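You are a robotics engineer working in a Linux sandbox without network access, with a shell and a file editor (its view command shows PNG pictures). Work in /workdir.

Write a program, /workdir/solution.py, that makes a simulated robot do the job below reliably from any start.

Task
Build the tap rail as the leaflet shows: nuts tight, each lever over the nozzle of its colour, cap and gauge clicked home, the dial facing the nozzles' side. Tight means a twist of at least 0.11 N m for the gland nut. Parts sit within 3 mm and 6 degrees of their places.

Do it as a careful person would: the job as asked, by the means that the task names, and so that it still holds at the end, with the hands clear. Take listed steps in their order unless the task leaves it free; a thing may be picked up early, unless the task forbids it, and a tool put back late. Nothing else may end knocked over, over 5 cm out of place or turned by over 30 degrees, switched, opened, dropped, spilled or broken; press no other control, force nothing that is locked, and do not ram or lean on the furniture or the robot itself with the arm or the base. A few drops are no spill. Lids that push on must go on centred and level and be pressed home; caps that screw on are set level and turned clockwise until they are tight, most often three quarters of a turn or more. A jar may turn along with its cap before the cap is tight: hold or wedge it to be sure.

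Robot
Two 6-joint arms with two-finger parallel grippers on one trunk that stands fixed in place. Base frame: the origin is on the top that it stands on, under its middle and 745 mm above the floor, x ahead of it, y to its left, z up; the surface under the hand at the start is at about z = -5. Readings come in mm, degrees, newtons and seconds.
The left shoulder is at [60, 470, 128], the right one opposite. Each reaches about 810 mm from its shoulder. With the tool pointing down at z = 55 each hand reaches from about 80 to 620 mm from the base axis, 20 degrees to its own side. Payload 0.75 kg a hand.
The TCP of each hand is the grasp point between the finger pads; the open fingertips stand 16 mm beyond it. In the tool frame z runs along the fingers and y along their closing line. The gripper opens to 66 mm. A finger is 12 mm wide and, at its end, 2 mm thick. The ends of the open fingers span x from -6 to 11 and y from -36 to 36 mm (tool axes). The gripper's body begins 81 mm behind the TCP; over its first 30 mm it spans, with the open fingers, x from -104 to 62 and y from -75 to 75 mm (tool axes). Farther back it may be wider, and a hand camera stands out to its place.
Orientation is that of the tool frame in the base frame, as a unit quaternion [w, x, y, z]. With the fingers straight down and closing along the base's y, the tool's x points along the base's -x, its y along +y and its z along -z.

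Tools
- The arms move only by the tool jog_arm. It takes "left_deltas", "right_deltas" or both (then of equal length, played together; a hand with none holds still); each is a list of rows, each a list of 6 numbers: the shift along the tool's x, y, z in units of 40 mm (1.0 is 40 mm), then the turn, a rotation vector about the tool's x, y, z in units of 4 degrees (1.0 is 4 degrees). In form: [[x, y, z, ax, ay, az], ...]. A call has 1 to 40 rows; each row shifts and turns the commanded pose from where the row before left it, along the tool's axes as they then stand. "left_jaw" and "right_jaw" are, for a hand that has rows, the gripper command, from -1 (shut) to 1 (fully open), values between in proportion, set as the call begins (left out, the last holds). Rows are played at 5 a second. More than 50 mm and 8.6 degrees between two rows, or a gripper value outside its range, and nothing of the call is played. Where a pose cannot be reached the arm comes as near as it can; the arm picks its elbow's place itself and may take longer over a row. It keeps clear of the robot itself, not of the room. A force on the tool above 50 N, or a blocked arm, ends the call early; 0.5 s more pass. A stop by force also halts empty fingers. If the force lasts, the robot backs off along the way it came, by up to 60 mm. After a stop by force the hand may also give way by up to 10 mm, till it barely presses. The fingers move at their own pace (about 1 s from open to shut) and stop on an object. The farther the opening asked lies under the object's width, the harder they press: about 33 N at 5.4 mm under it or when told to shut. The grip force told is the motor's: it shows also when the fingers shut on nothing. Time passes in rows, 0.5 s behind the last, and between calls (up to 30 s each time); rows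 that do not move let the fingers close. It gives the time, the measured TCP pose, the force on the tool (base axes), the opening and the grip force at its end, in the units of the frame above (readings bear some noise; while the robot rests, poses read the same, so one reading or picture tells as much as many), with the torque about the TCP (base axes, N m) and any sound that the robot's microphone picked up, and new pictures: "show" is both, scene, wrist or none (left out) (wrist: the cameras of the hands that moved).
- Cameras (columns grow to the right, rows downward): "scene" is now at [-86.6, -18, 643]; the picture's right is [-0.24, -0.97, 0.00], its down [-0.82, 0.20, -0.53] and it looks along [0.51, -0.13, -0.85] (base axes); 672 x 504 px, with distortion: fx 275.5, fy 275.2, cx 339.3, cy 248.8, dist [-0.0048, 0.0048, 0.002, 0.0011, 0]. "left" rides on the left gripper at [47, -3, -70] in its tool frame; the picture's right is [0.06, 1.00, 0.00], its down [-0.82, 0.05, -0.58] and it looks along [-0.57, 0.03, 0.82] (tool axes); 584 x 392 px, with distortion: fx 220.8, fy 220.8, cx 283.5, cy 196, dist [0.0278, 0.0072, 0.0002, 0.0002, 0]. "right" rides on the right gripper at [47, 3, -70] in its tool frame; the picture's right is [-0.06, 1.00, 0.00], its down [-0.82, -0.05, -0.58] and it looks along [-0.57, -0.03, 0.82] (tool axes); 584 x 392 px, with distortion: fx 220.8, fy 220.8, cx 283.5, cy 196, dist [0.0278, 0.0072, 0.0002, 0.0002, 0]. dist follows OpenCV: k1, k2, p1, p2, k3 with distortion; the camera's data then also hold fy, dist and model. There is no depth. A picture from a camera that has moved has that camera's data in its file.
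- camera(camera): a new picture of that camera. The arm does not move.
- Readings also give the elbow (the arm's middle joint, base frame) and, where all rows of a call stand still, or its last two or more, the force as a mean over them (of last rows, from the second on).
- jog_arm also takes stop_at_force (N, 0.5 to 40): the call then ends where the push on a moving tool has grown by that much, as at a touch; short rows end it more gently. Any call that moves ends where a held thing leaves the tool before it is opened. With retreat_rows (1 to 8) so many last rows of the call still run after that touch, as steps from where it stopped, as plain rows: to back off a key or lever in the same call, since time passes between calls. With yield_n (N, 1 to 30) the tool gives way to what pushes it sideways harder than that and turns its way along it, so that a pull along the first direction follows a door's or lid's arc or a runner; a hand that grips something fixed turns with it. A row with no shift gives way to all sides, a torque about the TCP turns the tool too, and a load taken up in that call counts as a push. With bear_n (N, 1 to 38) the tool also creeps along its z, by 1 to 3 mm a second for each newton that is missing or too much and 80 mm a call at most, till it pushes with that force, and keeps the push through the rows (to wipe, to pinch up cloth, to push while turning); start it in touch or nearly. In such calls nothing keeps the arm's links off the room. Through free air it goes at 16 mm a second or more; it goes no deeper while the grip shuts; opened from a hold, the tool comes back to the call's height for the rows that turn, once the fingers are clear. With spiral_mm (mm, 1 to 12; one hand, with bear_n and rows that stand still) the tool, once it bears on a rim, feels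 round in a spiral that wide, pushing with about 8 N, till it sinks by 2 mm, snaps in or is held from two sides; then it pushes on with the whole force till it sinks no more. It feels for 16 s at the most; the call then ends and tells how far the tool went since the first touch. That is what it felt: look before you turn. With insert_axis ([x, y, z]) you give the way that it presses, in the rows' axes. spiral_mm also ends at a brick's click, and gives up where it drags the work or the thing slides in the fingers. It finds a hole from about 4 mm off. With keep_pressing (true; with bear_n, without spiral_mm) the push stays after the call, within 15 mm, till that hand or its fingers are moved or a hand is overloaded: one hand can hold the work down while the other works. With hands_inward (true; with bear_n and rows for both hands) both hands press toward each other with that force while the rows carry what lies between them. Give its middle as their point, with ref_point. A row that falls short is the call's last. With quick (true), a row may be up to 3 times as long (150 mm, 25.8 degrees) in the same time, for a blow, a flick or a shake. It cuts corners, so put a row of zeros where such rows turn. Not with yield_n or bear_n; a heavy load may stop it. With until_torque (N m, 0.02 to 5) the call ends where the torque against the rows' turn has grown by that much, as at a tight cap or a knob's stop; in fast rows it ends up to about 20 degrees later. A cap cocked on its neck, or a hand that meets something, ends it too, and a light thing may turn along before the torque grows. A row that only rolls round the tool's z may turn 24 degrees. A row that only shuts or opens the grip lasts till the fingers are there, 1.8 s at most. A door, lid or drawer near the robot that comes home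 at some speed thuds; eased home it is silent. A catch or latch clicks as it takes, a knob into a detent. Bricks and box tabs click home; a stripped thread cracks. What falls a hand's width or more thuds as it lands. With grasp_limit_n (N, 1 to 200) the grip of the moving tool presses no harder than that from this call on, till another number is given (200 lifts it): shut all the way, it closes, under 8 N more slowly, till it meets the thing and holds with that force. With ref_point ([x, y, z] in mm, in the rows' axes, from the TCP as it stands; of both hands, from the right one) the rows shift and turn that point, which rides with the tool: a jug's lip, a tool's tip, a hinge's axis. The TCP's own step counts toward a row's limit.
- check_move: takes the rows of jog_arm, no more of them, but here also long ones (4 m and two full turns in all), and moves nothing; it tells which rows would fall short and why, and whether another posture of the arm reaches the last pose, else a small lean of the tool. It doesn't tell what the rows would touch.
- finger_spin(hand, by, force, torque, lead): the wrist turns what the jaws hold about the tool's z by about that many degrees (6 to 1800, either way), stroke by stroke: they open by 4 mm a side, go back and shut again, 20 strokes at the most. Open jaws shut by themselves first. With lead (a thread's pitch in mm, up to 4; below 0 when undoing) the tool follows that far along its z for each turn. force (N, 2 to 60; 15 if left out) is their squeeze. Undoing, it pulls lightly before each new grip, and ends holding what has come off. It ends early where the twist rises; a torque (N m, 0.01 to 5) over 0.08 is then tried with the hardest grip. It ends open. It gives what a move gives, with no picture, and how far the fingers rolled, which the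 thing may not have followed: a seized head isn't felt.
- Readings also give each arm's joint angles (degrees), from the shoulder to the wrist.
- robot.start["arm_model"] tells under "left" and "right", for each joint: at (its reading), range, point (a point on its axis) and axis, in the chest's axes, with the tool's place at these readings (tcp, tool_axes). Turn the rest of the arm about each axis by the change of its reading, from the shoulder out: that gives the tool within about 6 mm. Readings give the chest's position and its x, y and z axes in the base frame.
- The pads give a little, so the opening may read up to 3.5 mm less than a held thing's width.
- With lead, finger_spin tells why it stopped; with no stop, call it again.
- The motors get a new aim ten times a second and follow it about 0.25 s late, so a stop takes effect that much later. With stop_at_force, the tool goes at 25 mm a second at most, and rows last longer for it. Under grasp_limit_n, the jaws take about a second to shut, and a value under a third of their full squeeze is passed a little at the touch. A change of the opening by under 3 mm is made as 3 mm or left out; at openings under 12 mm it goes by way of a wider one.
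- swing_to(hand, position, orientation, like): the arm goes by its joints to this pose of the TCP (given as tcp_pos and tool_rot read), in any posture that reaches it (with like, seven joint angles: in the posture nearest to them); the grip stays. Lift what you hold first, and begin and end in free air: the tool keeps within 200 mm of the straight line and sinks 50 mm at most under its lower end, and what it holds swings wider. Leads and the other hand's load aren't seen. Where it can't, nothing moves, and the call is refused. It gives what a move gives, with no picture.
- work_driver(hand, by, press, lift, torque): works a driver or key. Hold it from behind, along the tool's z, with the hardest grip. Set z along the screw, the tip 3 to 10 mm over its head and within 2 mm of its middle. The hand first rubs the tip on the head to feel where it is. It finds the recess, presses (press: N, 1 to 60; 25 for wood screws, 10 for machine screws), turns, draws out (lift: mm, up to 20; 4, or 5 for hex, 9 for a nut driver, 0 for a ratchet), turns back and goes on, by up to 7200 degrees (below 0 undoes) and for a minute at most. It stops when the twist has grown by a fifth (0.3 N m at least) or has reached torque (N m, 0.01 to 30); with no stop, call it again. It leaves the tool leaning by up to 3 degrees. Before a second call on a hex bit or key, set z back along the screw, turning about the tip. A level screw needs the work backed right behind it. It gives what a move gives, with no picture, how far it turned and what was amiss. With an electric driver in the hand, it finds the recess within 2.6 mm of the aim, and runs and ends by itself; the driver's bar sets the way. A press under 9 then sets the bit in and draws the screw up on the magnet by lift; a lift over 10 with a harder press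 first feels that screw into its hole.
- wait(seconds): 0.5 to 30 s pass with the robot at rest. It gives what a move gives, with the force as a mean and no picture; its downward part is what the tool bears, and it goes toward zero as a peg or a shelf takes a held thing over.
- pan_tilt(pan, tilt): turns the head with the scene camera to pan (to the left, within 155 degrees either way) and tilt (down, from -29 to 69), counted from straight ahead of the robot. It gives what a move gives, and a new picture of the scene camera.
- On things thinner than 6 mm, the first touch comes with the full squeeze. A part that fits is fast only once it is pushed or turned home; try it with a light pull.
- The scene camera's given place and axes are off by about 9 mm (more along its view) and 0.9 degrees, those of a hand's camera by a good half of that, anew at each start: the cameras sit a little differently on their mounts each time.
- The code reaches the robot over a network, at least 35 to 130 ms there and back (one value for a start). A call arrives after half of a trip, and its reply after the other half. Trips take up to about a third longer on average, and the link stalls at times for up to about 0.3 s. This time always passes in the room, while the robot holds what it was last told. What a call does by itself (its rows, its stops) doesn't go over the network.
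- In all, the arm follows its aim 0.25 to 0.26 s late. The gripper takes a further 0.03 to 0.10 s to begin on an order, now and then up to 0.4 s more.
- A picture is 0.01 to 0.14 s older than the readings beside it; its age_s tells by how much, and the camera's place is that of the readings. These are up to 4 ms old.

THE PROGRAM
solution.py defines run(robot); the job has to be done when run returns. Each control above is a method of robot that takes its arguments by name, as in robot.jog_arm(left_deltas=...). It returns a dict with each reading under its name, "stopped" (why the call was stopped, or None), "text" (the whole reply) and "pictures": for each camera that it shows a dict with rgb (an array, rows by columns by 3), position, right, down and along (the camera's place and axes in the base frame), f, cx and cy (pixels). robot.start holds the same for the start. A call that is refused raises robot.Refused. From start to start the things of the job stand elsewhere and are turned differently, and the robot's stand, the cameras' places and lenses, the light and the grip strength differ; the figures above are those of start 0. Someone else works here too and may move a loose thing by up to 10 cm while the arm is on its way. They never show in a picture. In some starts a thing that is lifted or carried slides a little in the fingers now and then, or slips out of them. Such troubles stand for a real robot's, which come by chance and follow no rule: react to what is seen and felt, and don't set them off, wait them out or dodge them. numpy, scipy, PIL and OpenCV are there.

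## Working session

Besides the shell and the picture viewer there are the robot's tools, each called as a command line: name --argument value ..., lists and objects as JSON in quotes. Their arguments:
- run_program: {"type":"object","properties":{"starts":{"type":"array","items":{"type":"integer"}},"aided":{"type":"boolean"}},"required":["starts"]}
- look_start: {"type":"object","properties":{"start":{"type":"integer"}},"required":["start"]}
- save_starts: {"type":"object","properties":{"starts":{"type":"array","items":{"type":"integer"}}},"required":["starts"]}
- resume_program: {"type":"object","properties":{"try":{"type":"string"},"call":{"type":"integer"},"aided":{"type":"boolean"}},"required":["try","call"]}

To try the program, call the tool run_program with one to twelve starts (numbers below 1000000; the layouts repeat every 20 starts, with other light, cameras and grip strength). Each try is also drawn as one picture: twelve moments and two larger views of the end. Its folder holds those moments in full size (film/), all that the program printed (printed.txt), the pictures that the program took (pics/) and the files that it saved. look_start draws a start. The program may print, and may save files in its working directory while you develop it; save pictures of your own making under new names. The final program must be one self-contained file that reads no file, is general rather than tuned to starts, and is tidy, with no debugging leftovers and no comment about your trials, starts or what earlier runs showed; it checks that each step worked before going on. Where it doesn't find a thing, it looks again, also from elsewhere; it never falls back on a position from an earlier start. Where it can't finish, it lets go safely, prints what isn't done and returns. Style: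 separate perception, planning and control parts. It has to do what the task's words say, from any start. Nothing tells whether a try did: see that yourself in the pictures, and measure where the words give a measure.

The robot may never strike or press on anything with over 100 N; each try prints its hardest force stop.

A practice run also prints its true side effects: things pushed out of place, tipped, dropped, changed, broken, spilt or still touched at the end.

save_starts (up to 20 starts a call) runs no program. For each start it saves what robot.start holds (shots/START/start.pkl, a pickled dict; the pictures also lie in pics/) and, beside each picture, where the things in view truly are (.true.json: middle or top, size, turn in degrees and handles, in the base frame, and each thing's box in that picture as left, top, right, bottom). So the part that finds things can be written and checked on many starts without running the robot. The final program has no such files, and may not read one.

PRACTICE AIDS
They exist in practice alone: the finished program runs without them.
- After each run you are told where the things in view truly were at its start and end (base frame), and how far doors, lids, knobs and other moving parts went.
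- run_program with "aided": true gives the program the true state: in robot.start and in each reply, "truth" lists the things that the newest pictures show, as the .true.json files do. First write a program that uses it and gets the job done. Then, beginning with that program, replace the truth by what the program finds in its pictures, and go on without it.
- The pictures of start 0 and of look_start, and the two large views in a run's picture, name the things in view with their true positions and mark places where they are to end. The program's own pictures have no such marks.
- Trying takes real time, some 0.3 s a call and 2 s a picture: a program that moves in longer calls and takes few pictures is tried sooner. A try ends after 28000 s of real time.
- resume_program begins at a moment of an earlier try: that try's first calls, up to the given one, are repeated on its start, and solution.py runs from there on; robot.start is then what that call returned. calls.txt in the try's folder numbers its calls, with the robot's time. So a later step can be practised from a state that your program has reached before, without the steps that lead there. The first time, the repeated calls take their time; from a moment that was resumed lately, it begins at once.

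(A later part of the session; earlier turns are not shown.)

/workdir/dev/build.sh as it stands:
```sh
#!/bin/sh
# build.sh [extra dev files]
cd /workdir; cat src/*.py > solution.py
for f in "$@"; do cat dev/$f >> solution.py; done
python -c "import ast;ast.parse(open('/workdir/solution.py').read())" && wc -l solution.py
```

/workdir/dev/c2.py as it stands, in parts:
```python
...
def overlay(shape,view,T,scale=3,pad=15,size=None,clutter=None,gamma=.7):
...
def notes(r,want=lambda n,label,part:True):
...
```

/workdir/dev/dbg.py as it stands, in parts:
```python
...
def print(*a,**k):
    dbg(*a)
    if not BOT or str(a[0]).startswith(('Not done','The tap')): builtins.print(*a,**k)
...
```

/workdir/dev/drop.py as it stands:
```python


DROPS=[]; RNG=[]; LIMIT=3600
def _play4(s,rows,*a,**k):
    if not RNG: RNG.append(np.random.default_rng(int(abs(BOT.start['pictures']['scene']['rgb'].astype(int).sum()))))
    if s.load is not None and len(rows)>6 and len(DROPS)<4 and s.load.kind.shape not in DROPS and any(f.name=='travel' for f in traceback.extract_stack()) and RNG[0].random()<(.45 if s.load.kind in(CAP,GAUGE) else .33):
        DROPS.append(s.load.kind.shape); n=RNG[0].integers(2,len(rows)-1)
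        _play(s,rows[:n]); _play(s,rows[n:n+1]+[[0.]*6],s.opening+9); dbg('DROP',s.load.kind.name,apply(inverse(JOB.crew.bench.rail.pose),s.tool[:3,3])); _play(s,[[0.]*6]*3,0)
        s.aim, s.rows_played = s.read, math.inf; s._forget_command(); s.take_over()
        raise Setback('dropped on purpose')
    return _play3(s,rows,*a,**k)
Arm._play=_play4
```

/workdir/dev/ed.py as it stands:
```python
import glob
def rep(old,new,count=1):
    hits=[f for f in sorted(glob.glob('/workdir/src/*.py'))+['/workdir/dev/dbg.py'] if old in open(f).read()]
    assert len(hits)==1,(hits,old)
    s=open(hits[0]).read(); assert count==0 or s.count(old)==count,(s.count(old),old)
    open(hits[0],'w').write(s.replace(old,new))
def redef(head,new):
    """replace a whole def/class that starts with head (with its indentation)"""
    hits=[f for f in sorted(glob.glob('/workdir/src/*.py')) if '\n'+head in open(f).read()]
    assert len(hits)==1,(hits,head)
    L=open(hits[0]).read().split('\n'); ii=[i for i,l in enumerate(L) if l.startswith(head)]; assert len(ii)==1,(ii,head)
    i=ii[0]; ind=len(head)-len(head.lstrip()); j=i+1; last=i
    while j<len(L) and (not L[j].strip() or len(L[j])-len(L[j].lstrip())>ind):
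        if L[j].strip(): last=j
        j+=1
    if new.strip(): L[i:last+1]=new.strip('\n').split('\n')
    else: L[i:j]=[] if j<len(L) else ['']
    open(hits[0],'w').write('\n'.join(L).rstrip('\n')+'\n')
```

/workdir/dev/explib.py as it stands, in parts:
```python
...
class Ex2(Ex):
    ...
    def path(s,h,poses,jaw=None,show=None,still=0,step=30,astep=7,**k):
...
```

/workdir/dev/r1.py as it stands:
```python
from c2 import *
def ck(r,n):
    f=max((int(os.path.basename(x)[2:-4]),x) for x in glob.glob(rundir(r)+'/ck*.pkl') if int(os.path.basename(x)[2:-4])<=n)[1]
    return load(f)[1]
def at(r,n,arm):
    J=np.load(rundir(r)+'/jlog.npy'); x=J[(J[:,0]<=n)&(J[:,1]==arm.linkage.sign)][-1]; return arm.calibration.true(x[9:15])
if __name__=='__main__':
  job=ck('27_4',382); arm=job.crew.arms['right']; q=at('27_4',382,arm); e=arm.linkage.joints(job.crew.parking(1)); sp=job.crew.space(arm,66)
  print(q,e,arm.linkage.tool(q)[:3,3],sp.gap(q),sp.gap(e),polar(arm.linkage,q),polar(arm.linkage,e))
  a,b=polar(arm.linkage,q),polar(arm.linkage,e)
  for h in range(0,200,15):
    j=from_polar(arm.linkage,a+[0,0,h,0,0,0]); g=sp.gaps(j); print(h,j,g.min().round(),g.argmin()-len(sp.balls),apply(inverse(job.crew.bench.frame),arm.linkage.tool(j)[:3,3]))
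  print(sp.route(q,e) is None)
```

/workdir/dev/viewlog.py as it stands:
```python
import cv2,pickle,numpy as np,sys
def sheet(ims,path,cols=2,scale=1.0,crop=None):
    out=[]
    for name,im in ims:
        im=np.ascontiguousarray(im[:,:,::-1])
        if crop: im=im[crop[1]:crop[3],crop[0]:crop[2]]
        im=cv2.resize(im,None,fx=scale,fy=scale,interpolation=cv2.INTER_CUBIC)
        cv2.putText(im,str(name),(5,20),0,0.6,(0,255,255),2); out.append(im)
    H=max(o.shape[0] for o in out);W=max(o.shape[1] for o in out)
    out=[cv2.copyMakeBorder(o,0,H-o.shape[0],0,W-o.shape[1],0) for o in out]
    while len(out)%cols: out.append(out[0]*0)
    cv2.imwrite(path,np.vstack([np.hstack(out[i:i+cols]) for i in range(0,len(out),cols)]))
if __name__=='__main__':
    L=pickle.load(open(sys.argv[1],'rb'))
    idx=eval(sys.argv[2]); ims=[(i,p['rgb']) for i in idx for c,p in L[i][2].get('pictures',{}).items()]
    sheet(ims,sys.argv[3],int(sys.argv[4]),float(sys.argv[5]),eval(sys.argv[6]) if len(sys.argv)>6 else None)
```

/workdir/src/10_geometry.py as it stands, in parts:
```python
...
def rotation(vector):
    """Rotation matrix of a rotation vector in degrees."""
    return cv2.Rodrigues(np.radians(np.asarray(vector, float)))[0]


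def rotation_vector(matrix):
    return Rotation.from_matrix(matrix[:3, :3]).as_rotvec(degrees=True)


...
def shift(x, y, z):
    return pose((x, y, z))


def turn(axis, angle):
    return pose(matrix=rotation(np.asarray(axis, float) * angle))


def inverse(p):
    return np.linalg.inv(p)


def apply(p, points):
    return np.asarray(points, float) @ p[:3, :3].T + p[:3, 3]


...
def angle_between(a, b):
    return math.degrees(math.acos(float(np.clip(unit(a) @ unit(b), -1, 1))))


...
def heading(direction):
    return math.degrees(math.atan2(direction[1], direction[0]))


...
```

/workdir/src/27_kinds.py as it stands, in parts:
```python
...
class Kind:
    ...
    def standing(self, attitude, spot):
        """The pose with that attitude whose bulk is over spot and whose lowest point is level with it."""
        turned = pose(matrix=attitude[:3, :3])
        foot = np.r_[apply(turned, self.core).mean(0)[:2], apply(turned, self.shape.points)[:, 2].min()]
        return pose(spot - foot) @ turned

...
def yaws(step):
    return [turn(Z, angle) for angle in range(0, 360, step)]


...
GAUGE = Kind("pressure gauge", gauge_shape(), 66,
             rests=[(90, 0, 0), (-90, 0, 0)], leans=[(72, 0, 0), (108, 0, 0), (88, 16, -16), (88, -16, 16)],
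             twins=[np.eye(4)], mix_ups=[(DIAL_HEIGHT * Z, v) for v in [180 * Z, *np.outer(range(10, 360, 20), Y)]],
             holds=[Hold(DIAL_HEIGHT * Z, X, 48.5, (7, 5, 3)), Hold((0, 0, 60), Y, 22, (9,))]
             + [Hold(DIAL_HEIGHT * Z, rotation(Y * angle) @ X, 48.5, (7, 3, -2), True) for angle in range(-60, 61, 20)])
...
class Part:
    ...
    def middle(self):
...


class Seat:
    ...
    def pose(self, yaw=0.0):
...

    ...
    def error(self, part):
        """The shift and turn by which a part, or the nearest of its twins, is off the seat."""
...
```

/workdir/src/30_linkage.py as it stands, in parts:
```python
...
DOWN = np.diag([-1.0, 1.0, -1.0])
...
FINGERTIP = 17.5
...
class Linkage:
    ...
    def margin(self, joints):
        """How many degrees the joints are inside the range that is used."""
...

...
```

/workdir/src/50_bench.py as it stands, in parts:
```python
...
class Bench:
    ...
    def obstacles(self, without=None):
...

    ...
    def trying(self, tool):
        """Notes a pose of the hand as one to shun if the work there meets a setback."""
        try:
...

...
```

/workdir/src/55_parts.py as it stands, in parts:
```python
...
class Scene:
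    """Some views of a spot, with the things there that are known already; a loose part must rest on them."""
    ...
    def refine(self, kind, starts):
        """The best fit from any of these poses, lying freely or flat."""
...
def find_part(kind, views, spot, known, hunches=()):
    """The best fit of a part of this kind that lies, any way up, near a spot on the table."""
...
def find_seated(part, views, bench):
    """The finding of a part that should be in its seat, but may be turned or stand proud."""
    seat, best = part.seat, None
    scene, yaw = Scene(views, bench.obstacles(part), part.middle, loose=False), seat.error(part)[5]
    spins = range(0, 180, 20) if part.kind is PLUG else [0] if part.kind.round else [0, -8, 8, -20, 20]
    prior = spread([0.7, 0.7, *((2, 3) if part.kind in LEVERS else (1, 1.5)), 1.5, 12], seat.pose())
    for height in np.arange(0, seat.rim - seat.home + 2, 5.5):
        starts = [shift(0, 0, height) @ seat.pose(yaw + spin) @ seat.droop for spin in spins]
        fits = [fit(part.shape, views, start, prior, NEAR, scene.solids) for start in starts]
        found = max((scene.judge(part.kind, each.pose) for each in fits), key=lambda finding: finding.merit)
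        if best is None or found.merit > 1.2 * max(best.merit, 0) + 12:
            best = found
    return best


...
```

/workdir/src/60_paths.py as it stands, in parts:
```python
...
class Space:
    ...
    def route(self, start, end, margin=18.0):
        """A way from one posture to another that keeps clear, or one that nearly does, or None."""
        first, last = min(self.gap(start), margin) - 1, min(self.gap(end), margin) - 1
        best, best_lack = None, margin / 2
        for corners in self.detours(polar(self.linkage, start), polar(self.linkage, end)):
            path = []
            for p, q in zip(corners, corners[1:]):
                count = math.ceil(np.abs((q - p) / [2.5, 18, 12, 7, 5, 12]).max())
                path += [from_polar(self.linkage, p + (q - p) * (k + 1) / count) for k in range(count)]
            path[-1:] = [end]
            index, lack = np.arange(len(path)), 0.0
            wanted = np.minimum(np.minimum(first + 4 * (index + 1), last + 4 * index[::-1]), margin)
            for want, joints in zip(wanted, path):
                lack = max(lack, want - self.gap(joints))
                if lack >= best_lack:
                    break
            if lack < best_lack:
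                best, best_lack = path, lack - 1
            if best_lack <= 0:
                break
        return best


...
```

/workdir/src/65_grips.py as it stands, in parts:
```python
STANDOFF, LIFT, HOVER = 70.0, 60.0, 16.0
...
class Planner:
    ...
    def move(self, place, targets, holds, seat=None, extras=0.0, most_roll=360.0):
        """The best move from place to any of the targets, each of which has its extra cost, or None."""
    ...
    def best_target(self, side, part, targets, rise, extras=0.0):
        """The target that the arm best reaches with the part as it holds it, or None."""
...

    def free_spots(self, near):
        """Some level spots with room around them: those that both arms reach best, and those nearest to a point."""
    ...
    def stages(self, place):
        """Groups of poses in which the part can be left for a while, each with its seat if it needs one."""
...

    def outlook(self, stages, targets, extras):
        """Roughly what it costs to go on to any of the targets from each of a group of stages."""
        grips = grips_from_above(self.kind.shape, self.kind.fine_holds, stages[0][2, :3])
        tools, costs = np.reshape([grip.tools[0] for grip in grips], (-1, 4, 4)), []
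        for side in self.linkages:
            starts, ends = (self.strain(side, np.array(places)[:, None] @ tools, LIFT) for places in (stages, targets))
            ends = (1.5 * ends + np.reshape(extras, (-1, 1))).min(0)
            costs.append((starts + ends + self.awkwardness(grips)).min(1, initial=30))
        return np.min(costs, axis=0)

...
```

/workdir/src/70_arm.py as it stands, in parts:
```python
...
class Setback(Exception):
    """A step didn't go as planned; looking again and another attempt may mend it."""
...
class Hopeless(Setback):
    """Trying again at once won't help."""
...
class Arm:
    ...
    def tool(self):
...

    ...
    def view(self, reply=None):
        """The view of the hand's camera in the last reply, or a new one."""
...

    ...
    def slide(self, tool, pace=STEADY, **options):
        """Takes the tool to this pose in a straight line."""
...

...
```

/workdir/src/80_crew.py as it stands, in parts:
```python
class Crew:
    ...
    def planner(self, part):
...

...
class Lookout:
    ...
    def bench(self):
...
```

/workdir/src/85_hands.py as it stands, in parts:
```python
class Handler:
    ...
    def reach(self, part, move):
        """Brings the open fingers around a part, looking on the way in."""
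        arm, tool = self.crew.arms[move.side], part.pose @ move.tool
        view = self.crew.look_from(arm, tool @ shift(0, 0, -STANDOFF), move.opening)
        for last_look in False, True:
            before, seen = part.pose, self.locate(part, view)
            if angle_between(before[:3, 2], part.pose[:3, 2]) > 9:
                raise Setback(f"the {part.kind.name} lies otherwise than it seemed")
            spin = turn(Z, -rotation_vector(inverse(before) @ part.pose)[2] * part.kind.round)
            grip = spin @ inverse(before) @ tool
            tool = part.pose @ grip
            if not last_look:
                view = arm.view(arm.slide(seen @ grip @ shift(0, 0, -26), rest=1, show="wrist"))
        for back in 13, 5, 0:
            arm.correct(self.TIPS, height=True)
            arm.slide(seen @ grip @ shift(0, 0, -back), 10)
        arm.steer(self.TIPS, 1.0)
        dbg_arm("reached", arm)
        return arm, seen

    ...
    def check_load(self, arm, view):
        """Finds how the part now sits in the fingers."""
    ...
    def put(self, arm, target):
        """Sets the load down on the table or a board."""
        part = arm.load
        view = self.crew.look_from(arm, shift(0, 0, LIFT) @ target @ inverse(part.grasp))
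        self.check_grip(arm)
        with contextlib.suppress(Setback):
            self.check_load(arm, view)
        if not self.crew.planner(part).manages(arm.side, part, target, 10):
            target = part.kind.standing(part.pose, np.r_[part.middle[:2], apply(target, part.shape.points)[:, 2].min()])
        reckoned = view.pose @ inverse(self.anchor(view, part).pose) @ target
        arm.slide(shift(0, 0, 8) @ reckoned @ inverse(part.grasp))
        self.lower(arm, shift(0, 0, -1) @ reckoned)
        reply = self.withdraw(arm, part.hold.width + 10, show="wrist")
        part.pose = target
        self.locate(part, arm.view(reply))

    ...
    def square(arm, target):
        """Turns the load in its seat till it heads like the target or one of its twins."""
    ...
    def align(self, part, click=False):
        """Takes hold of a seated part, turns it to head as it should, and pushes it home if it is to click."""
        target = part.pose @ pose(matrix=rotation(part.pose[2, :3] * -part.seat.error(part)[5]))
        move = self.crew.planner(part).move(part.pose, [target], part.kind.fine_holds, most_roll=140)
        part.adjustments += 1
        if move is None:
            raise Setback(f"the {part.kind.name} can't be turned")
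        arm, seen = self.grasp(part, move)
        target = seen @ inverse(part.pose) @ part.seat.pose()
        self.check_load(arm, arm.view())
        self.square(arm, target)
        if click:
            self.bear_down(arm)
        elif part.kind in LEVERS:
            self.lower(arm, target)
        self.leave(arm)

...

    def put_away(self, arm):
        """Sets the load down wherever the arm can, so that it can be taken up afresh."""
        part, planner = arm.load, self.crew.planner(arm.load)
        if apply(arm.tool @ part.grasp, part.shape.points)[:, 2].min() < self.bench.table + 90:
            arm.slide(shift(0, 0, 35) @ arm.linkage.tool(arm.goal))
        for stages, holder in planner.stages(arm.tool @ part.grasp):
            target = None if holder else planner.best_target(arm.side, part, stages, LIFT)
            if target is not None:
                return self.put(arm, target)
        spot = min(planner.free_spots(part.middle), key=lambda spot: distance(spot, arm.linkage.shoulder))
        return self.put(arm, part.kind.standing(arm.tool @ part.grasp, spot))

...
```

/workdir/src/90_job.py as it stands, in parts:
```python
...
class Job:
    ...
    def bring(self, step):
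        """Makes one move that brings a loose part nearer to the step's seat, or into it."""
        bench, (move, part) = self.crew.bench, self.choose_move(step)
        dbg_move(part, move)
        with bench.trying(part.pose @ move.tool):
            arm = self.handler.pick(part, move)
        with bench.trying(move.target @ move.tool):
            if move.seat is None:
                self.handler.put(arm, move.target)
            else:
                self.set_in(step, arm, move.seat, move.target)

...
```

```bash
cd /workdir/dev && cat > e2.py <<'E'
from ed import *
rep('''    for height in np.arange(0, seat.rim - seat.home + 2, 5.5):
        starts = [shift(0, 0, height) @ seat.pose(yaw + spin) @ seat.droop for spin in spins]
''','''    heights, ways = np.arange(0, seat.rim - seat.home + 2, 5.5), [yaw, yaw + 180] if part.kind is GAUGE else [yaw]
    for height, way in itertools.product(heights, ways):
        starts = [shift(0, 0, height) @ seat.pose(way + spin) @ seat.droop for spin in spins]
''')
rep('''            if angle_between(before[:3, 2], part.pose[:3, 2]) > 9:
                raise Setback(f"the {part.kind.name} lies otherwise than it seemed")
            spin = turn(Z, -rotation_vector(inverse(before) @ part.pose)[2] * part.kind.round)
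            grip = spin @ inverse(before) @ tool
''','''            spin = rotation_vector(inverse(before) @ part.pose)[2]
            if angle_between(before[:3, 2], part.pose[:3, 2]) > 9 or abs(spin) > 40 and not part.kind.round:
                raise Setback(f"the {part.kind.name} lies otherwise than it seemed")
            grip = turn(Z, -spin * part.kind.round) @ inverse(before) @ tool
''')
rep('''        """Takes hold of a seated part, turns it to head as it should, and pushes it home if it is to click."""
        target = part.pose @ pose(matrix=rotation(part.pose[2, :3] * -part.seat.error(part)[5]))
''','''        """Takes hold of a seated part, turns it toward its due heading, and pushes it home if it is to click."""
        yaw = part.seat.error(part)[5]
        angle = np.clip(-yaw, -95, 95)
        target = part.pose @ turn(part.pose[2, :3], angle)
''')
rep('''        target = seen @ inverse(part.pose) @ part.seat.pose()
        self.check_load(arm, arm.view())
        self.square(arm, target)
        if click:
''','''        target = seen @ inverse(part.pose) @ part.seat.pose(yaw + angle)
        self.check_load(arm, arm.view())
        self.square(arm, target)
        if click and angle == -yaw:
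''')
rep('''            if move.seat is None:
                self.handler.put(arm, move.target)
''','''            if move.seat is None:
                spin = heading((move.tool @ part.grasp)[:3, 0]) * part.kind.round
                self.handler.put(arm, move.target @ turn(Z, spin))
''')
rep('''            target = part.kind.standing(part.pose, np.r_[part.middle[:2], apply(target, part.shape.points)[:, 2].min()])
''','''            raise Setback(f"the {part.kind.name} can't be set down as it is held")
''')
redef('    def put_away(','''    def put_away(self, arm):
        """Sets the load down wherever the arm can, so that it can be taken up afresh."""
        part = arm.load
        if apply(arm.tool @ part.grasp, part.shape.points)[:, 2].min() < self.bench.table + 90:
            arm.slide(shift(0, 0, 35) @ arm.linkage.tool(arm.goal))
        target = self.crew.planner(part).resting_place(arm.side, part, arm.tool @ part.grasp)
        if target is None:
            raise Hopeless(f"there is no room to set the {part.kind.name} down")
        with self.bench.trying(target @ inverse(part.grasp)):
            self.put(arm, target)
''')
rep('''    def outlook(self, stages''','''    def resting_place(self, side, part, place):
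        """Where a held part can be left on the table: in one of its rests, or else as it hangs in the hand."""
        groups = [stages for stages, holder in self.stages(place) if holder is None]
        overhang = max(FINGERTIP - apply(part.grasp, part.shape.points)[:, 2].max(), 0)
        groups.append([self.kind.standing(yaw @ pose(matrix=DOWN) @ part.grasp, spot + overhang * Z)
                       for spot in self.free_spots(place[:3, 3]) for yaw in yaws(30)])
        targets = (self.best_target(side, part, group, LIFT) for group in groups)
        return next((target for target in targets if target is not None), None)

    def outlook(self, stages''')
rep('''            path[-1:] = [end]
            index, lack = np.arange(len(path)), 0.0
''','''            path[-1:] = [end]
            if self.linkage.margin(path).min() < min(*self.linkage.margin([start, end]), 0) - 2:
                continue
            index, lack = np.arange(len(path)), 0.0
''')
E
PYTHONPATH=. python3 e2.py; sed -n '/def put_away/,/def free_hand/p' ../src/85_hands.py; cat > d7.py <<'E'
from c2 import *
from r1 import ck
ims=[]
for r in ['36_121','36_123','36_124','36_131','35_101','35_102','35_103','35_107','35_109','35_110','33_100','33_106','32_64','32_70']:
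  for N in notes(r,lambda n,l,p:p and l=='found' and 'gauge' in p.kind.name):
    try: job=ck(r,max(N.n,70))
    except Exception as e: print(r,e); continue
    b=job.crew.bench; b.parts=[p for p in b.parts if p.kind is not GAUGE]
    spot=np.r_[apply(N.pose,(0,0,45))[:2],b.table]; t=time.time()
    f=find_part(GAUGE,[N.view],spot,b.obstacles()); sc=Scene([N.view],b.obstacles(),spot); o=sc.refine(GAUGE,[f.pose@turn(Z,180)])
    print(r,N.n,'dial up' if f.pose[2,1]<0 else 'dial down',round(f.quality,2),round(f.merit),'flipped',round(o.quality,2),round(o.merit),'low',round(apply(f.pose,GAUGE.shape.points)[:,2].min()-b.table,1),'tilt',round(angle_between(f.pose[:3,1],Z)),round(time.time()-t))
    ims.append((f'{r} {N.n}',overlay(GAUGE.shape,N.view,f.pose,size=250,pad=8)))
sheet(ims[:21],'/workdir/v.png',7)
E
python d7.py
```

```text
    def put_away(self, arm):
        """Sets the load down wherever the arm can, so that it can be taken up afresh."""
        part = arm.load
        if apply(arm.tool @ part.grasp, part.shape.points)[:, 2].min() < self.bench.table + 90:
            arm.slide(shift(0, 0, 35) @ arm.linkage.tool(arm.goal))
        target = self.crew.planner(part).resting_place(arm.side, part, arm.tool @ part.grasp)
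        if target is None:
            raise Hopeless(f"there is no room to set the {part.kind.name} down")
        with self.bench.trying(target @ inverse(part.grasp)):
            self.put(arm, target)

    def free_hand(self, arm):
36_121 28 dial down 0.8 223 flipped 0.38 46 low 8.4 tilt 3 1
36_121 874 dial up 0.54 134 flipped 0.37 26 low -5.0 tilt 180 1
36_121 906 dial up 0.76 267 flipped 0.33 15 low -1.9 tilt 180 1
36_121 917 dial up 0.73 264 flipped 0.33 14 low -2.2 tilt 178 1
36_123 29 dial down 0.64 123 flipped 0.27 -19 low -3.8 tilt 11 1
36_123 735 dial up 0.66 206 flipped 0.39 33 low -2.6 tilt 167 2
36_123 796 dial up 0.65 193 flipped 0.36 24 low -3.4 tilt 167 2
36_124 24 dial down 0.73 148 flipped 0.06 -130 low 5.9 tilt 0 1
36_124 155 dial down 0.6 83 flipped 0.33 10 low 6.9 tilt 0 1
36_124 589 dial up 0.62 161 flipped 0.3 1 low -3.9 tilt 180 1
36_124 621 dial up 0.66 200 flipped 0.22 -34 low 0.1 tilt 180 2
36_131 23 dial down 0.72 155 flipped 0.09 -120 low 6.6 tilt 0 1
36_131 1156 dial down 0.54 67 flipped -0.11 -225 low 8.5 tilt 19 1
35_101 29 dial down 0.83 225 flipped 0.42 67 low 6.8 tilt 2 1
35_102 26 dial down 0.82 219 flipped 0.25 -30 low 4.1 tilt 0 1
35_103 26 dial down 0.83 230 flipped 0.29 -6 low -2.0 tilt 22 1
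35_107 28 dial down 0.62 128 flipped 0.51 110 low 6.9 tilt 1 1
35_107 471 dial down 0.72 164 flipped 0.17 -72 low 5.7 tilt 2 1
35_109 25 dial down 0.77 210 flipped 0.35 33 low 6.2 tilt 0 1
35_110 24 dial down 0.72 181 flipped 0.19 -67 low 6.5 tilt 1 1
33_100 28 dial down 0.83 213 flipped 0.24 -35 low 7.1 tilt 3 1
33_106 29 dial down 0.75 186 flipped 0.47 96 low 7.5 tilt 3 1
32_64 25 dial down 0.64 137 flipped 0.18 -69 low 4.1 tilt 0 1
32_64 630 dial down 0.79 183 flipped 0.09 -98 low -4.2 tilt 0 1
32_70 26 dial down 0.75 167 flipped 0.02 -164 low 8.8 tilt 0 1
```

```bash
cd /workdir && sh dev/build.sh dbg.py drop.py && python dev/names.py
```

```text
2786 solution.py
unused globals {'os'}
```

run_program --starts '[121,123,124,145,152,158]' --aided true

```text
start 121: the program ran to its end; ended at 1463 s after 743 calls; force stops 0; side effects: none; picture: runs/037_start121/film.png
truly, at the start (base frame, mm): tap rail middle [272.0, -47.0, 27.0], turned -19.0 degrees; taper plug middle [352.0, 256.0, 37.0], turned 84.0 degrees; red tap lever middle [466.0, -436.0, 17.0], turned -90.0 degrees; taper plug middle [409.0, 172.0, 37.0], turned -136.0 degrees; yellow tap lever middle [230.0, -251.0, 9.0], turned -88.0 degrees; taper plug middle [366.0, 177.0, 37.0], turned -51.0 degrees; blue tap lever middle [393.0, -270.0, 17.0], turned -59.0 degrees; gland nut middle [272.0, 319.0, 14.0], turned 13.0 degrees; gland nut middle [390.0, 318.0, 17.0], turned 46.0 degrees; gland nut middle [248.0, 117.0, 17.0], turned 10.0 degrees; blanking cap middle [153.0, 225.0, 10.0], turned 27.0 degrees; pressure gauge middle [327.0, -438.0, 21.0], turned 129.0 degrees; tap rail parts board middle [311.0, 215.0, 13.0], turned -87.0 degrees; tap rail leaflet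 middle [585.0, -80.0, 132.0], turned -86.0 degrees; tap rail parts board middle [363.0, -351.0, 12.0], turned -89.0 degrees
truly, at the end (base frame, mm): tap rail middle [272.0, -47.0, 27.0], turned -19.0 degrees; taper plug middle [334.0, -69.0, 56.0], turned -19.0 degrees; red tap lever middle [204.0, -43.0, 78.0], turned 161.0 degrees; taper plug middle [210.0, -26.0, 56.0], turned 161.0 degrees; yellow tap lever middle [266.0, -64.0, 78.0], turned -19.0 degrees; taper plug middle [272.0, -47.0, 56.0], turned -19.0 degrees; blue tap lever middle [329.0, -86.0, 78.0], turned -19.0 degrees; gland nut middle [334.0, -69.0, 53.0], turned -35.0 degrees; gland nut middle [210.0, -26.0, 53.0], turned -24.0 degrees; gland nut middle [272.0, -47.0, 53.0], turned 2.0 degrees; blanking cap middle [159.0, -8.0, 43.0], turned -130.0 degrees; pressure gauge middle [385.0, -87.0, 67.0], turned -19.0 degrees; tap rail parts board middle [363.0, -351.0, 12.0], turned -90.0 degrees; tap rail parts board middle [311.0, 215.0, 13.0], turned -87.0 degrees
The tap rail is built.

start 123: the program ran to its end; ended at 1933 s after 873 calls; force stops 0; side effects: none; picture: runs/037_start123/film.png
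truly, at the start (base frame, mm): tap rail middle [343.0, 81.0, 26.0], turned -40.0 degrees; taper plug middle [314.0, 512.0, 9.0], turned 6.0 degrees; red tap lever middle [483.0, -246.0, 16.0], turned -157.0 degrees; taper plug middle [359.0, 323.0, 37.0], turned -61.0 degrees; yellow tap lever middle [486.0, -141.0, 13.0], turned -126.0 degrees; taper plug middle [414.0, 368.0, 27.0], turned 164.0 degrees; blue tap lever middle [429.0, -258.0, 16.0], turned 163.0 degrees; gland nut middle [331.0, 387.0, 16.0], turned -33.0 degrees; gland nut middle [228.0, 416.0, 16.0], turned 121.0 degrees; gland nut middle [239.0, 252.0, 16.0], turned -109.0 degrees; blanking cap middle [163.0, 356.0, 10.0], turned 94.0 degrees; pressure gauge middle [236.0, -130.0, 15.0], turned 163.0 degrees; tap rail parts board middle [294.0, 356.0, 12.0], turned -82.0 degrees; tap rail parts board middle [373.0, -199.0, 12.0], turned -82.0 degrees; tap rail leaflet middle [607.0, 69.0, 132.0], turned -80.0 degrees
truly, at the end (base frame, mm): tap rail middle [343.0, 81.0, 26.0], turned -41.0 degrees; taper plug middle [394.0, 38.0, 56.0], turned 139.0 degrees; red tap lever middle [281.0, 110.0, 78.0], turned 139.0 degrees; taper plug middle [344.0, 81.0, 56.0], turned -40.0 degrees; yellow tap lever middle [332.0, 67.0, 78.0], turned -40.0 degrees; blue tap lever middle [382.0, 24.0, 78.0], turned 139.0 degrees; gland nut middle [393.0, 38.0, 52.0], turned -54.0 degrees; gland nut middle [343.0, 81.0, 52.0], turned 78.0 degrees; gland nut middle [293.0, 124.0, 52.0], turned -111.0 degrees; blanking cap middle [252.0, 159.0, 42.0], turned 94.0 degrees; pressure gauge middle [434.0, 3.0, 66.0], turned -41.0 degrees; tap rail parts board middle [294.0, 356.0, 12.0], turned -82.0 degrees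; tap rail parts board middle [373.0, -199.0, 12.0], turned -82.0 degrees
The tap rail is built.

start 124: the program ran to its end; ended at 2878 s after 1069 calls; force stops 0; side effects: none; picture: runs/037_start124/film.png
truly, at the start (base frame, mm): tap rail middle [286.0, 80.0, 19.0], turned 32.0 degrees; taper plug middle [363.0, 402.0, 29.0], turned -54.0 degrees; red tap lever middle [205.0, -348.0, 1.0], turned -20.0 degrees; taper plug middle [322.0, 313.0, 29.0], turned -120.0 degrees; yellow tap lever middle [189.0, -204.0, 9.0], turned 70.0 degrees; taper plug middle [142.0, 295.0, 2.0], turned 87.0 degrees; blue tap lever middle [307.0, -168.0, 9.0], turned -60.0 degrees; gland nut middle [299.0, 425.0, 6.0], turned -37.0 degrees; gland nut middle [406.0, 231.0, 5.0], turned 23.0 degrees; gland nut middle [237.0, 270.0, 9.0], turned 126.0 degrees; blanking cap middle [227.0, 417.0, 12.0], turned 135.0 degrees; pressure gauge middle [321.0, -336.0, 13.0], turned -155.0 degrees; tap rail parts board middle [297.0, 318.0, 5.0], turned -97.0 degrees; tap rail parts board middle [236.0, -232.0, 4.0], turned -102.0 degrees; tap rail leaflet middle [534.0, 6.0, 125.0], turned -97.0 degrees
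truly, at the end (base frame, mm): tap rail middle [286.0, 80.0, 19.0], turned 32.0 degrees; taper plug middle [342.0, 115.0, 48.0], turned 31.0 degrees; red tap lever middle [240.0, 30.0, 70.0], turned 32.0 degrees; taper plug middle [230.0, 45.0, 48.0], turned -148.0 degrees; yellow tap lever middle [295.0, 64.0, 70.0], turned 32.0 degrees; taper plug middle [286.0, 80.0, 48.0], turned -148.0 degrees; blue tap lever middle [351.0, 99.0, 70.0], turned 31.0 degrees; gland nut middle [342.0, 115.0, 45.0], turned -126.0 degrees; gland nut middle [286.0, 80.0, 45.0], turned -10.0 degrees; gland nut middle [230.0, 45.0, 45.0], turned 101.0 degrees; blanking cap middle [184.0, 16.0, 35.0], turned 79.0 degrees; pressure gauge middle [382.0, -262.0, 23.0], turned 176.0 degrees; tap rail parts board middle [297.0, 318.0, 5.0], turned -97.0 degrees; tap rail parts board middle [236.0, -232.0, 4.0], turned -102.0 degrees
Not done: pressure gauge, clicked home

start 145: the program ran to its end; ended at 1803 s after 829 calls; force stops 0; side effects: none; picture: runs/037_start145/film.png
truly, at the start (base frame, mm): tap rail middle [306.0, 104.0, 24.0], turned 13.0 degrees; taper plug middle [450.0, 373.0, 34.0], turned 78.0 degrees; red tap lever middle [372.0, -136.0, 14.0], turned -32.0 degrees; taper plug middle [432.0, 324.0, 34.0], turned 170.0 degrees; yellow tap lever middle [234.0, -207.0, 14.0], turned -44.0 degrees; taper plug middle [465.0, 268.0, 34.0], turned 164.0 degrees; blue tap lever middle [332.0, -306.0, 14.0], turned -139.0 degrees; gland nut middle [514.0, 394.0, 11.0], turned -135.0 degrees; gland nut middle [361.0, 423.0, 14.0], turned 98.0 degrees; gland nut middle [379.0, 232.0, 4.0], turned -141.0 degrees; blanking cap middle [283.0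, 392.0, 17.0], turned 102.0 degrees; pressure gauge middle [218.0, -303.0, 16.0], turned 31.0 degrees; tap rail leaflet middle [575.0, 8.0, 129.0], turned -103.0 degrees; tap rail parts board middle [248.0, -198.0, 9.0], turned -102.0 degrees; tap rail parts board middle [387.0, 364.0, 10.0], turned -104.0 degrees
truly, at the end (base frame, mm): tap rail middle [305.0, 104.0, 24.0], turned 13.0 degrees; taper plug middle [370.0, 120.0, 53.0], turned -166.0 degrees; red tap lever middle [246.0, 72.0, 75.0], turned 13.0 degrees; taper plug middle [305.0, 104.0, 53.0], turned -166.0 degrees; yellow tap lever middle [310.0, 87.0, 75.0], turned 14.0 degrees; blue tap lever middle [374.0, 102.0, 75.0], turned 14.0 degrees; gland nut middle [370.0, 120.0, 50.0], turned -170.0 degrees; gland nut middle [241.0, 89.0, 50.0], turned 35.0 degrees; gland nut middle [305.0, 104.0, 50.0], turned 123.0 degrees; blanking cap middle [189.0, 77.0, 40.0], turned 45.0 degrees; pressure gauge middle [422.0, 132.0, 64.0], turned 14.0 degrees; tap rail parts board middle [387.0, 364.0, 10.0], turned -104.0 degrees; tap rail parts board middle [248.0, -199.0, 9.0], turned -102.0 degrees
The tap rail is built.

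start 152: the program ran to its end; ended at 1587 s after 785 calls; force stops 0; side effects: none; picture: runs/037_start152/film.png
truly, at the start (base frame, mm): tap rail middle [291.0, -72.0, 24.0], turned 40.0 degrees; taper plug middle [396.0, 91.0, 35.0], turned 89.0 degrees; red tap lever middle [322.0, -290.0, 14.0], turned -175.0 degrees; taper plug middle [241.0, 226.0, 35.0], turned -96.0 degrees; yellow tap lever middle [253.0, -314.0, 14.0], turned -15.0 degrees; taper plug middle [397.0, 147.0, 35.0], turned 173.0 degrees; blue tap lever middle [394.0, -292.0, 12.0], turned 91.0 degrees; gland nut middle [323.0, 226.0, 14.0], turned -16.0 degrees; gland nut middle [208.0, 166.0, 14.0], turned -48.0 degrees; gland nut middle [274.0, 115.0, 14.0], turned 29.0 degrees; blanking cap middle [156.0, 189.0, 8.0], turned 92.0 degrees; pressure gauge middle [226.0, -390.0, 18.0], turned -46.0 degrees; tap rail parts board middle [291.0, 180.0, 10.0], turned -89.0 degrees; tap rail leaflet middle [553.0, -77.0, 130.0], turned -91.0 degrees; tap rail parts board middle [289.0, -393.0, 10.0], turned -81.0 degrees
truly, at the end (base frame, mm): tap rail middle [290.0, -72.0, 24.0], turned 39.0 degrees; taper plug middle [341.0, -30.0, 54.0], turned -141.0 degrees; red tap lever middle [251.0, -128.0, 76.0], turned 40.0 degrees; taper plug middle [239.0, -114.0, 54.0], turned -140.0 degrees; yellow tap lever middle [302.0, -86.0, 76.0], turned 40.0 degrees; taper plug middle [291.0, -72.0, 54.0], turned 40.0 degrees; blue tap lever middle [352.0, -44.0, 76.0], turned 39.0 degrees; gland nut middle [290.0, -72.0, 51.0], turned -36.0 degrees; gland nut middle [239.0, -114.0, 51.0], turned -56.0 degrees; gland nut middle [341.0, -30.0, 51.0], turned 89.0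 degrees; blanking cap middle [198.0, -148.0, 41.0], turned 83.0 degrees; pressure gauge middle [383.0, 4.0, 65.0], turned 40.0 degrees; tap rail parts board middle [289.0, -393.0, 10.0], turned -81.0 degrees; tap rail parts board middle [292.0, 180.0, 10.0], turned -89.0 degrees
The tap rail is built.

start 158: the program ran to its end; ended at 3608 s after 2045 calls; force stops 0; side effects: none; picture: runs/037_start158/film.png
truly, at the start (base frame, mm): tap rail middle [203.0, -6.0, 24.0], turned -131.0 degrees; taper plug middle [292.0, 287.0, 35.0], turned 11.0 degrees; red tap lever middle [169.0, -345.0, 14.0], turned -110.0 degrees; taper plug middle [330.0, 332.0, 35.0], turned 52.0 degrees; yellow tap lever middle [168.0, -189.0, 14.0], turned 115.0 degrees; taper plug middle [368.0, 240.0, 35.0], turned 73.0 degrees; blue tap lever middle [245.0, -204.0, 14.0], turned -157.0 degrees; gland nut middle [189.0, 283.0, 11.0], turned 87.0 degrees; gland nut middle [428.0, 302.0, 12.0], turned 78.0 degrees; gland nut middle [279.0, 175.0, 12.0], turned 87.0 degrees; blanking cap middle [217.0, 330.0, 18.0], turned 161.0 degrees; pressure gauge middle [293.0, -340.0, 18.0], turned -117.0 degrees; tap rail parts board middle [308.0, 278.0, 10.0], turned -98.0 degrees; tap rail leaflet middle [525.0, 20.0, 130.0], turned -96.0 degrees; tap rail parts board middle [229.0, -276.0, 10.0], turned -98.0 degrees
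truly, at the end (base frame, mm): tap rail middle [223.0, -26.0, 24.0], turned -120.0 degrees; taper plug middle [223.0, -26.0, 54.0], turned -26.0 degrees; red tap lever middle [241.0, 41.0, 76.0], turned -119.0 degrees; taper plug middle [190.0, -83.0, 54.0], turned 60.0 degrees; yellow tap lever middle [168.0, -190.0, 14.0], turned 115.0 degrees; taper plug middle [256.0, 32.0, 54.0], turned 61.0 degrees; blue tap lever middle [175.0, -73.0, 76.0], turned 60.0 degrees; gland nut middle [256.0, 32.0, 50.0], turned 123.0 degrees; gland nut middle [191.0, -83.0, 50.0], turned -74.0 degrees; gland nut middle [223.0, -26.0, 54.0], turned 81.0 degrees; blanking cap middle [283.0, 78.0, 41.0], turned 126.0 degrees; pressure gauge middle [164.0, -130.0, 64.0], turned -119.0 degrees; tap rail parts board middle [230.0, -278.0, 10.0], turned -98.0 degrees; tap rail parts board middle [309.0, 278.0, 10.0], turned -98.0 degrees
Not done: nut of the yellow tap, tight; yellow lever over its nozzle
```

```bash
cd /workdir/dev && cat SB; ./SB 37 | cut -c1-170 | head -120
```

```text
#!/bin/sh
# SB run : setbacks of all starts
for d in /workdir/runs/$(printf %03d $1)_start*; do echo "== $(basename $d) $(tail -1 $d/log.txt 2>/dev/null | cut -c1-60)"; grep -B1 SETBACK $d/log.txt 2>/dev/null | grep -v "^--" | sed 's/_play < _play2 < _play3 < //; s/ < bring < advance < do//' | cut -c1-140 | head -${2:-12}; grep CHANGED $d/log.txt 2>/dev/null | cut -c1-130 | head -3; done
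== 037_start121 743 total real 1550 cpu 201
93 plug of the yellow tap: dropped on purpose
93 SETBACK _play4 < follow < travel < look_from < insert < set_in
94 plug of the yellow tap: the taper plug slipped out of the fingers
94 SETBACK lose < check_grip < free_hand < advance < do
346 nut of the blue tap, tight: dropped on purpose
346 SETBACK _play4 < follow < travel < look_from < insert < set_in
347 nut of the blue tap, tight: the gland nut slipped out of the fingers
347 SETBACK lose < check_grip < free_hand < advance < do
460 red lever over its nozzle: dropped on purpose
460 SETBACK _play4 < follow < travel < look_from < insert < set_in
461 red lever over its nozzle: the red lever slipped out of the fingers
461 SETBACK lose < check_grip < free_hand < advance < do
462 CHANGED blue tap lever [393.0 -270.0 17.0] -59.00 0 -> [393.0 -271.0 17.0] -61.00 0
== 037_start123 873 total real 1965 cpu 287
127 plug of the red tap: dropped on purpose
127 SETBACK _play4 < follow < travel < look_from < insert < set_in
128 plug of the red tap: the taper plug slipped out of the fingers
128 SETBACK lose < check_grip < free_hand < advance < do
456 red lever over its nozzle: stopped in row 7 (right hand): the held thing left the tool; the commanded pose is now the measured one
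456 SETBACK _play4 < follow < slide < pick
457 red lever over its nozzle: the red lever slipped out of the fingers
457 SETBACK lose < check_grip < free_hand < advance < do
472 red lever over its nozzle: the red lever is no longer where it was
472 SETBACK lose < locate < reach < grasp < pick
563 blue lever over its nozzle: dropped on purpose
563 SETBACK _play4 < follow < travel < look_from < insert < set_in
472 CHANGED red tap lever [465.0 -298.0 13.0] 13.00 165 -> [487.0 -362.0 6.0] 13.00 180
750 CHANGED blanking cap [252.0 158.0 44.0] 94.00 0 -> [252.0 159.0 42.0] 94.00 0
== 037_start124 1069 total real 3023 cpu 820
106 plug of the yellow tap: dropped on purpose
106 SETBACK _play4 < follow < travel < look_from < insert < set_in
107 plug of the yellow tap: the taper plug slipped out of the fingers
107 SETBACK lose < check_grip < free_hand < advance < do
502 red lever over its nozzle: dropped on purpose
502 SETBACK _play4 < follow < travel < look_from < insert < set_in
503 red lever over its nozzle: the red lever slipped out of the fingers
503 SETBACK lose < check_grip < free_hand < advance < do
687 blanking cap, clicked home: dropped on purpose
687 SETBACK _play4 < follow < travel < look_from < insert < set_in
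688 blanking cap, clicked home: the blanking cap slipped out of the fingers
688 SETBACK lose < check_grip < free_hand < advance < do
== 037_start145 829 total real 1956 cpu 363
71 plug of the red tap: dropped on purpose
71 SETBACK _play4 < follow < travel < look_from < insert < set_in
72 plug of the red tap: the taper plug slipped out of the fingers
72 SETBACK lose < check_grip < free_hand < advance < do
295 nut of the yellow tap, tight: dropped on purpose
295 SETBACK _play4 < follow < travel < look_from < insert < set_in
296 nut of the yellow tap, tight: the gland nut slipped out of the fingers
296 SETBACK lose < check_grip < free_hand < advance < do
519 yellow lever over its nozzle: the yellow lever is no longer where it was
519 SETBACK lose < locate < reach < grasp < pick
569 blue lever over its nozzle: dropped on purpose
569 SETBACK _play4 < follow < travel < look_from < put
519 CHANGED yellow tap lever [208.0 -12.0 4.0] -30.00 0 -> [159.0 -31.0 4.0] -33.00 0
== 037_start152 785 total real 1742 cpu 236
89 plug of the yellow tap: stopped in row 5 (left hand): the held thing left the tool; the commanded pose is now the measured one
89 SETBACK _play4 < follow < travel < look_from < insert < set_in
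90 plug of the yellow tap: the taper plug slipped out of the fingers
90 SETBACK lose < check_grip < free_hand < advance < do
110 plug of the yellow tap: dropped on purpose
110 SETBACK _play4 < follow < travel < look_from < insert < set_in
111 plug of the yellow tap: the taper plug slipped out of the fingers
111 SETBACK lose < check_grip < free_hand < advance < do
197 nut of the red tap, tight: the gland nut is no longer where it was
197 SETBACK lose < locate < reach < grasp < pick
215 nut of the red tap, tight: dropped on purpose
215 SETBACK _play4 < follow < travel < look_from < insert < set_in
== 037_start158 2045 total real -95705 cpu 427
90 plug of the yellow tap: dropped on purpose
90 SETBACK _play4 < follow < travel < look_from < insert < set_in
91 plug of the yellow tap: the taper plug slipped out of the fingers
91 SETBACK lose < check_grip < free_hand < advance < do
254 nut of the yellow tap, tight: dropped on purpose
254 SETBACK _play4 < follow < travel < look_from < insert < set_in
255 nut of the yellow tap, tight: the gland nut slipped out of the fingers
255 SETBACK lose < check_grip < free_hand < advance < do
487 nut of the yellow tap, tight: the gland nut doesn't go into its seat
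487 SETBACK insert < set_in
636 nut of the yellow tap, tight: the gland nut doesn't go into its seat
636 SETBACK insert < set_in
593 CHANGED tap rail [203.0 -6.0 24.0] -131.00 0 -> [202.0 -4.0 24.0] -131.00 0
1504 CHANGED tap rail [202.0 -4.0 24.0] -131.00 0 -> [201.0 -1.0 24.0] -132.00 0
1508 CHANGED tap rail [201.0 -1.0 24.0] -132.00 0 -> [223.0 -26.0 24.0] -120.00 0
```

```bash
cd /workdir/dev && ./S 37 158 90 400 "low\|stroke\|more\|base s\|reached\|in hand" | cut -c1-190 | head -70
```

```text
91 SETBACK lose < check_grip < free_hand < advance < do
96 gone taper plug -0.17
97 identify [261.8 366.5 -4.5] ((tap 0.65 237) (gla 0.13 -134) (yel 0.34 27) (bla 0.24 -28) (pre 0.19 -145))
97 found taper plug q 0.65 237 [296.6 375.1 15.1] yaw103 tilt87 T[-0.6 -1.3 0.3] yaw103 tilt86
98 identify [272.3 268.1 -4.5] ((tap 0.64 227) (gla 0.18 -71) (yel 0.30 3) (bla 0.21 -30) (pre -0.13 -363))
98 found taper plug q 0.64 227 [282.2 284.4 14.2] yaw99 tilt87 T[-1.1 -0.5 1.2] yaw60 tilt86
98 MOVE taper plug [273.0 270.5 15.2] left hold (0 0 36) tilts 47 40 open 28 to [205.2 -5.7 24.5] seat cost 8.96 cpu 120
99 locate taper plug q 0.91 193 [0.3 0.6 -0.8 -0.1 0.1 -0.0] yaw98 tilt86 T[-1.3 -1.1 1.9] yaw60 tilt86
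100 locate taper plug q 0.95 252 [-0.1 0.1 -0.2 -0.2 0.1 -0.0] yaw97 tilt86 T[-1.2 -1.2 2.0] yaw60 tilt86
118 hop 0 -0.34
121 inspect taper plug q 0.84 92 [0.7 0.2 0.9 -0.8 0.6 -3.2] yaw46 tilt1 T[-2.3 -0.1 1.8] yaw46 tilt0
121 sits taper plug [0.3 0.5 0.2 0.3 -0.8 -3.3]
121 ===== plug of the blue tap real 474 cpu 121 sim 361.4
121 MOVE taper plug [280.8 369.7 16.1] left hold (0 0 36) tilts 42 45 open 28 to [161.5 -55.4 24.5] seat cost 10.94 cpu 122
122 locate taper plug q 0.89 147 [0.1 -0.1 -0.8 -0.0 0.1 -0.0] yaw103 tilt87 T[-0.6 -1.2 1.0] yaw103 tilt86
123 locate taper plug q 0.88 171 [0.6 -0.4 0.6 0.1 -0.4 -0.4] yaw103 tilt87 T[-1.2 -0.9 0.7] yaw103 tilt86
140 hop 0 -0.36
143 inspect taper plug q 0.90 99 [-0.7 -0.9 0.1 -0.4 -1.8 -176.3] yaw-77 tilt1 T[-2.8 0.6 2.4] yaw102 tilt0
143 sits taper plug [0.5 0.2 -0.4 -0.0 -0.8 53.9]
146 locate taper plug q 0.76 76 [0.3 0.7 0.4 0.3 -0.5 7.5] yaw-70 tilt1 T[-2.6 -0.6 2.0] yaw102 tilt0
147 locate taper plug q 0.88 133 [0.1 0.2 0.1 0.8 0.3 -9.1] yaw-79 tilt0 T[-2.9 -0.1 1.9] yaw102 tilt0
159 inspect taper plug q 0.72 69 [0.1 0.2 -0.7 0.2 -0.2 2.6] yaw-128 tilt1 T[-2.4 -0.4 2.1] yaw49 tilt0
159 sits taper plug [-0.5 -0.1 -0.1 0.7 0.1 2.9]
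159 ===== nut of the red tap, tight real 540 cpu 126 sim 430.9
159 MOVE gland nut [190.1 283.5 10.2] left hold (0 0 7) tilts 14 10 open 52 to [248.1 44.4 44.5] seat cost 0.67 cpu 126
162 locate gland nut q 0.72 134 [0.2 -0.2 -0.9 -0.2 0.5 -0.0] yaw-77 tilt24 T[-1.4 -0.3 1.6] yaw87 tilt24
163 locate gland nut q 0.77 172 [0.9 -0.1 0.7 -0.6 -1.5 -0.0] yaw-77 tilt25 T[-2.2 -0.3 1.0] yaw87 tilt24
180 hop 0 1.57
183 inspect gland nut q 0.79 135 [-0.1 -0.2 -0.7 -0.5 -0.1 -75.1] yaw-131 tilt0 T[-2.5 -0.2 1.8] yaw112 tilt0
183 sits gland nut [0.2 -0.1 0.8 0.0 -0.3 0.1]
222   ! jog_arm stopped in row 34 (left hand): the torque grew by the amount asked; the commanded pose is now the measured one
242 inspect gland nut q 0.70 97 [-0.0 0.1 -1.6 0.4 -0.2 0.9] yaw-130 tilt0 T[-2.3 -0.1 -0.7] yaw111 tilt0
242 sits gland nut [0.2 -0.1 -0.8 -0.1 0.2 1.0]
242 MOVE gland nut [280.9 175.1 11.4] left hold (0 0 7) tilts 19 10 open 52 to [205.3 -5.8 44.5] seat cost 0.90 cpu 128
244 locate gland nut q 0.78 165 [0.1 -0.1 -1.5 -0.0 -0.3 -0.0] yaw-4 tilt29 T[-2.0 -0.0 2.1] yaw87 tilt28
245 locate gland nut q 0.68 150 [-0.3 -0.3 0.5 -0.5 0.3 0.0] yaw-4 tilt28 T[-1.8 0.2 1.6] yaw87 tilt28
252 DROP gland nut [2.0 -0.6 110.4]
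255 SETBACK lose < check_grip < free_hand < advance < do
266 identify [102.1 -168.6 -4.5] ((gla 0.15 -41) (pre -0.38 -319))
267 identify [105.4 -144.8 -4.5] ((gla 0.23 -37) (pre -0.05 -253))
268 identify [402.3 -101.5 -4.5] ((gla 0.17 -83) (pre -1.61 -251))
270 landmark ((0.65 [-0.4 0.4 0.5 -0.1 -0.1 -0.1]) (0.65 [-0.4 0.4 0.5 -0.1 -0.1 -0.1]))
273 landmark ((0.93 [0.4 -0.6 -0.9 0.0 -0.1 0.1]) (0.93 [0.4 -0.6 -0.8 0.0 -0.0 0.1]))
276 landmark ((0.85 [0.2 0.2 -0.6 -0.2 -0.4 -0.0]) (0.85 [0.2 0.2 -0.6 -0.2 -0.4 -0.0]))
280 identify [237.5 65.7 -4.5] ((gla 0.16 -45))
282 identify [270.7 36.8 -4.5] ((gla 0.17 -15))
285 identify [204.7 27.9 -4.5] ((gla 0.28 -11))
287 identify [237.9 -0.9 -4.5] ((gla 0.27 -5))
289 identify [171.9 -9.8 -4.5] ((gla 0.21 -47))
292 identify [205.1 -38.7 -4.5] ((gla 0.26 -22))
294 identify [139.1 -47.6 -4.5] ((gla 0.18 -13))
298 identify [172.3 -76.4 -4.5] ((gla 0.17 -19))
300 identify [106.3 -85.3 -4.5] ((gla 0.46 11))
302 identify [139.5 -114.2 -4.5] ((gla 0.21 -12))
316 identify [427.7 34.0 -4.5] ((gla 0.25 -36) (pre -0.98 -132))
317 identify [430.3 9.4 -4.5] ((gla 0.23 -37) (pre -1.60 -155))
329 identify [516.3 233.6 -4.5] ((tap 0.10 -42) (gla 0.28 -11) (yel 0.33 4) (bla -0.30 -44) (pre -1.01 -25))
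330 identify [447.0 128.2 -4.5] ((tap -0.17 -93) (gla 0.06 -59) (yel 0.14 -78) (bla -0.24 -49) (pre -1.16 -200))
342 identify [496.1 -212.0 -4.5] ((gla 0.39 41) (pre -0.74 -212))
343 identify [416.2 -176.5 -4.5] ((gla 0.24 -33) (pre -0.92 -35))
354 identify [434.5 -3.3 -4.5] ((gla 0.24 -27) (pre -1.30 -136))
358 identify [428.5 39.9 -4.5] ((gla 0.23 -46) (pre -1.17 -235))
358 MOVE gland nut [430.9 304.0 11.1] left hold (0 0 7) tilts 20 10 open 52 to [204.9 -5.4 44.5] seat cost 1.01 cpu 184
359 locate gland nut q 0.82 184 [0.2 -0.1 0.3 1.1 0.5 -0.1] yaw89 tilt31 T[-3.1 -1.7 0.7] yaw78 tilt30
360 locate gland nut q 0.86 220 [0.0 -0.3 0.0 -0.5 0.0 0.0] yaw89 tilt31 T[-3.2 -1.5 0.7] yaw78 tilt30
376 hop 0 14.58
383 hop 1 14.48
391 hop 2 14.36
396 hop 3 14.90
```

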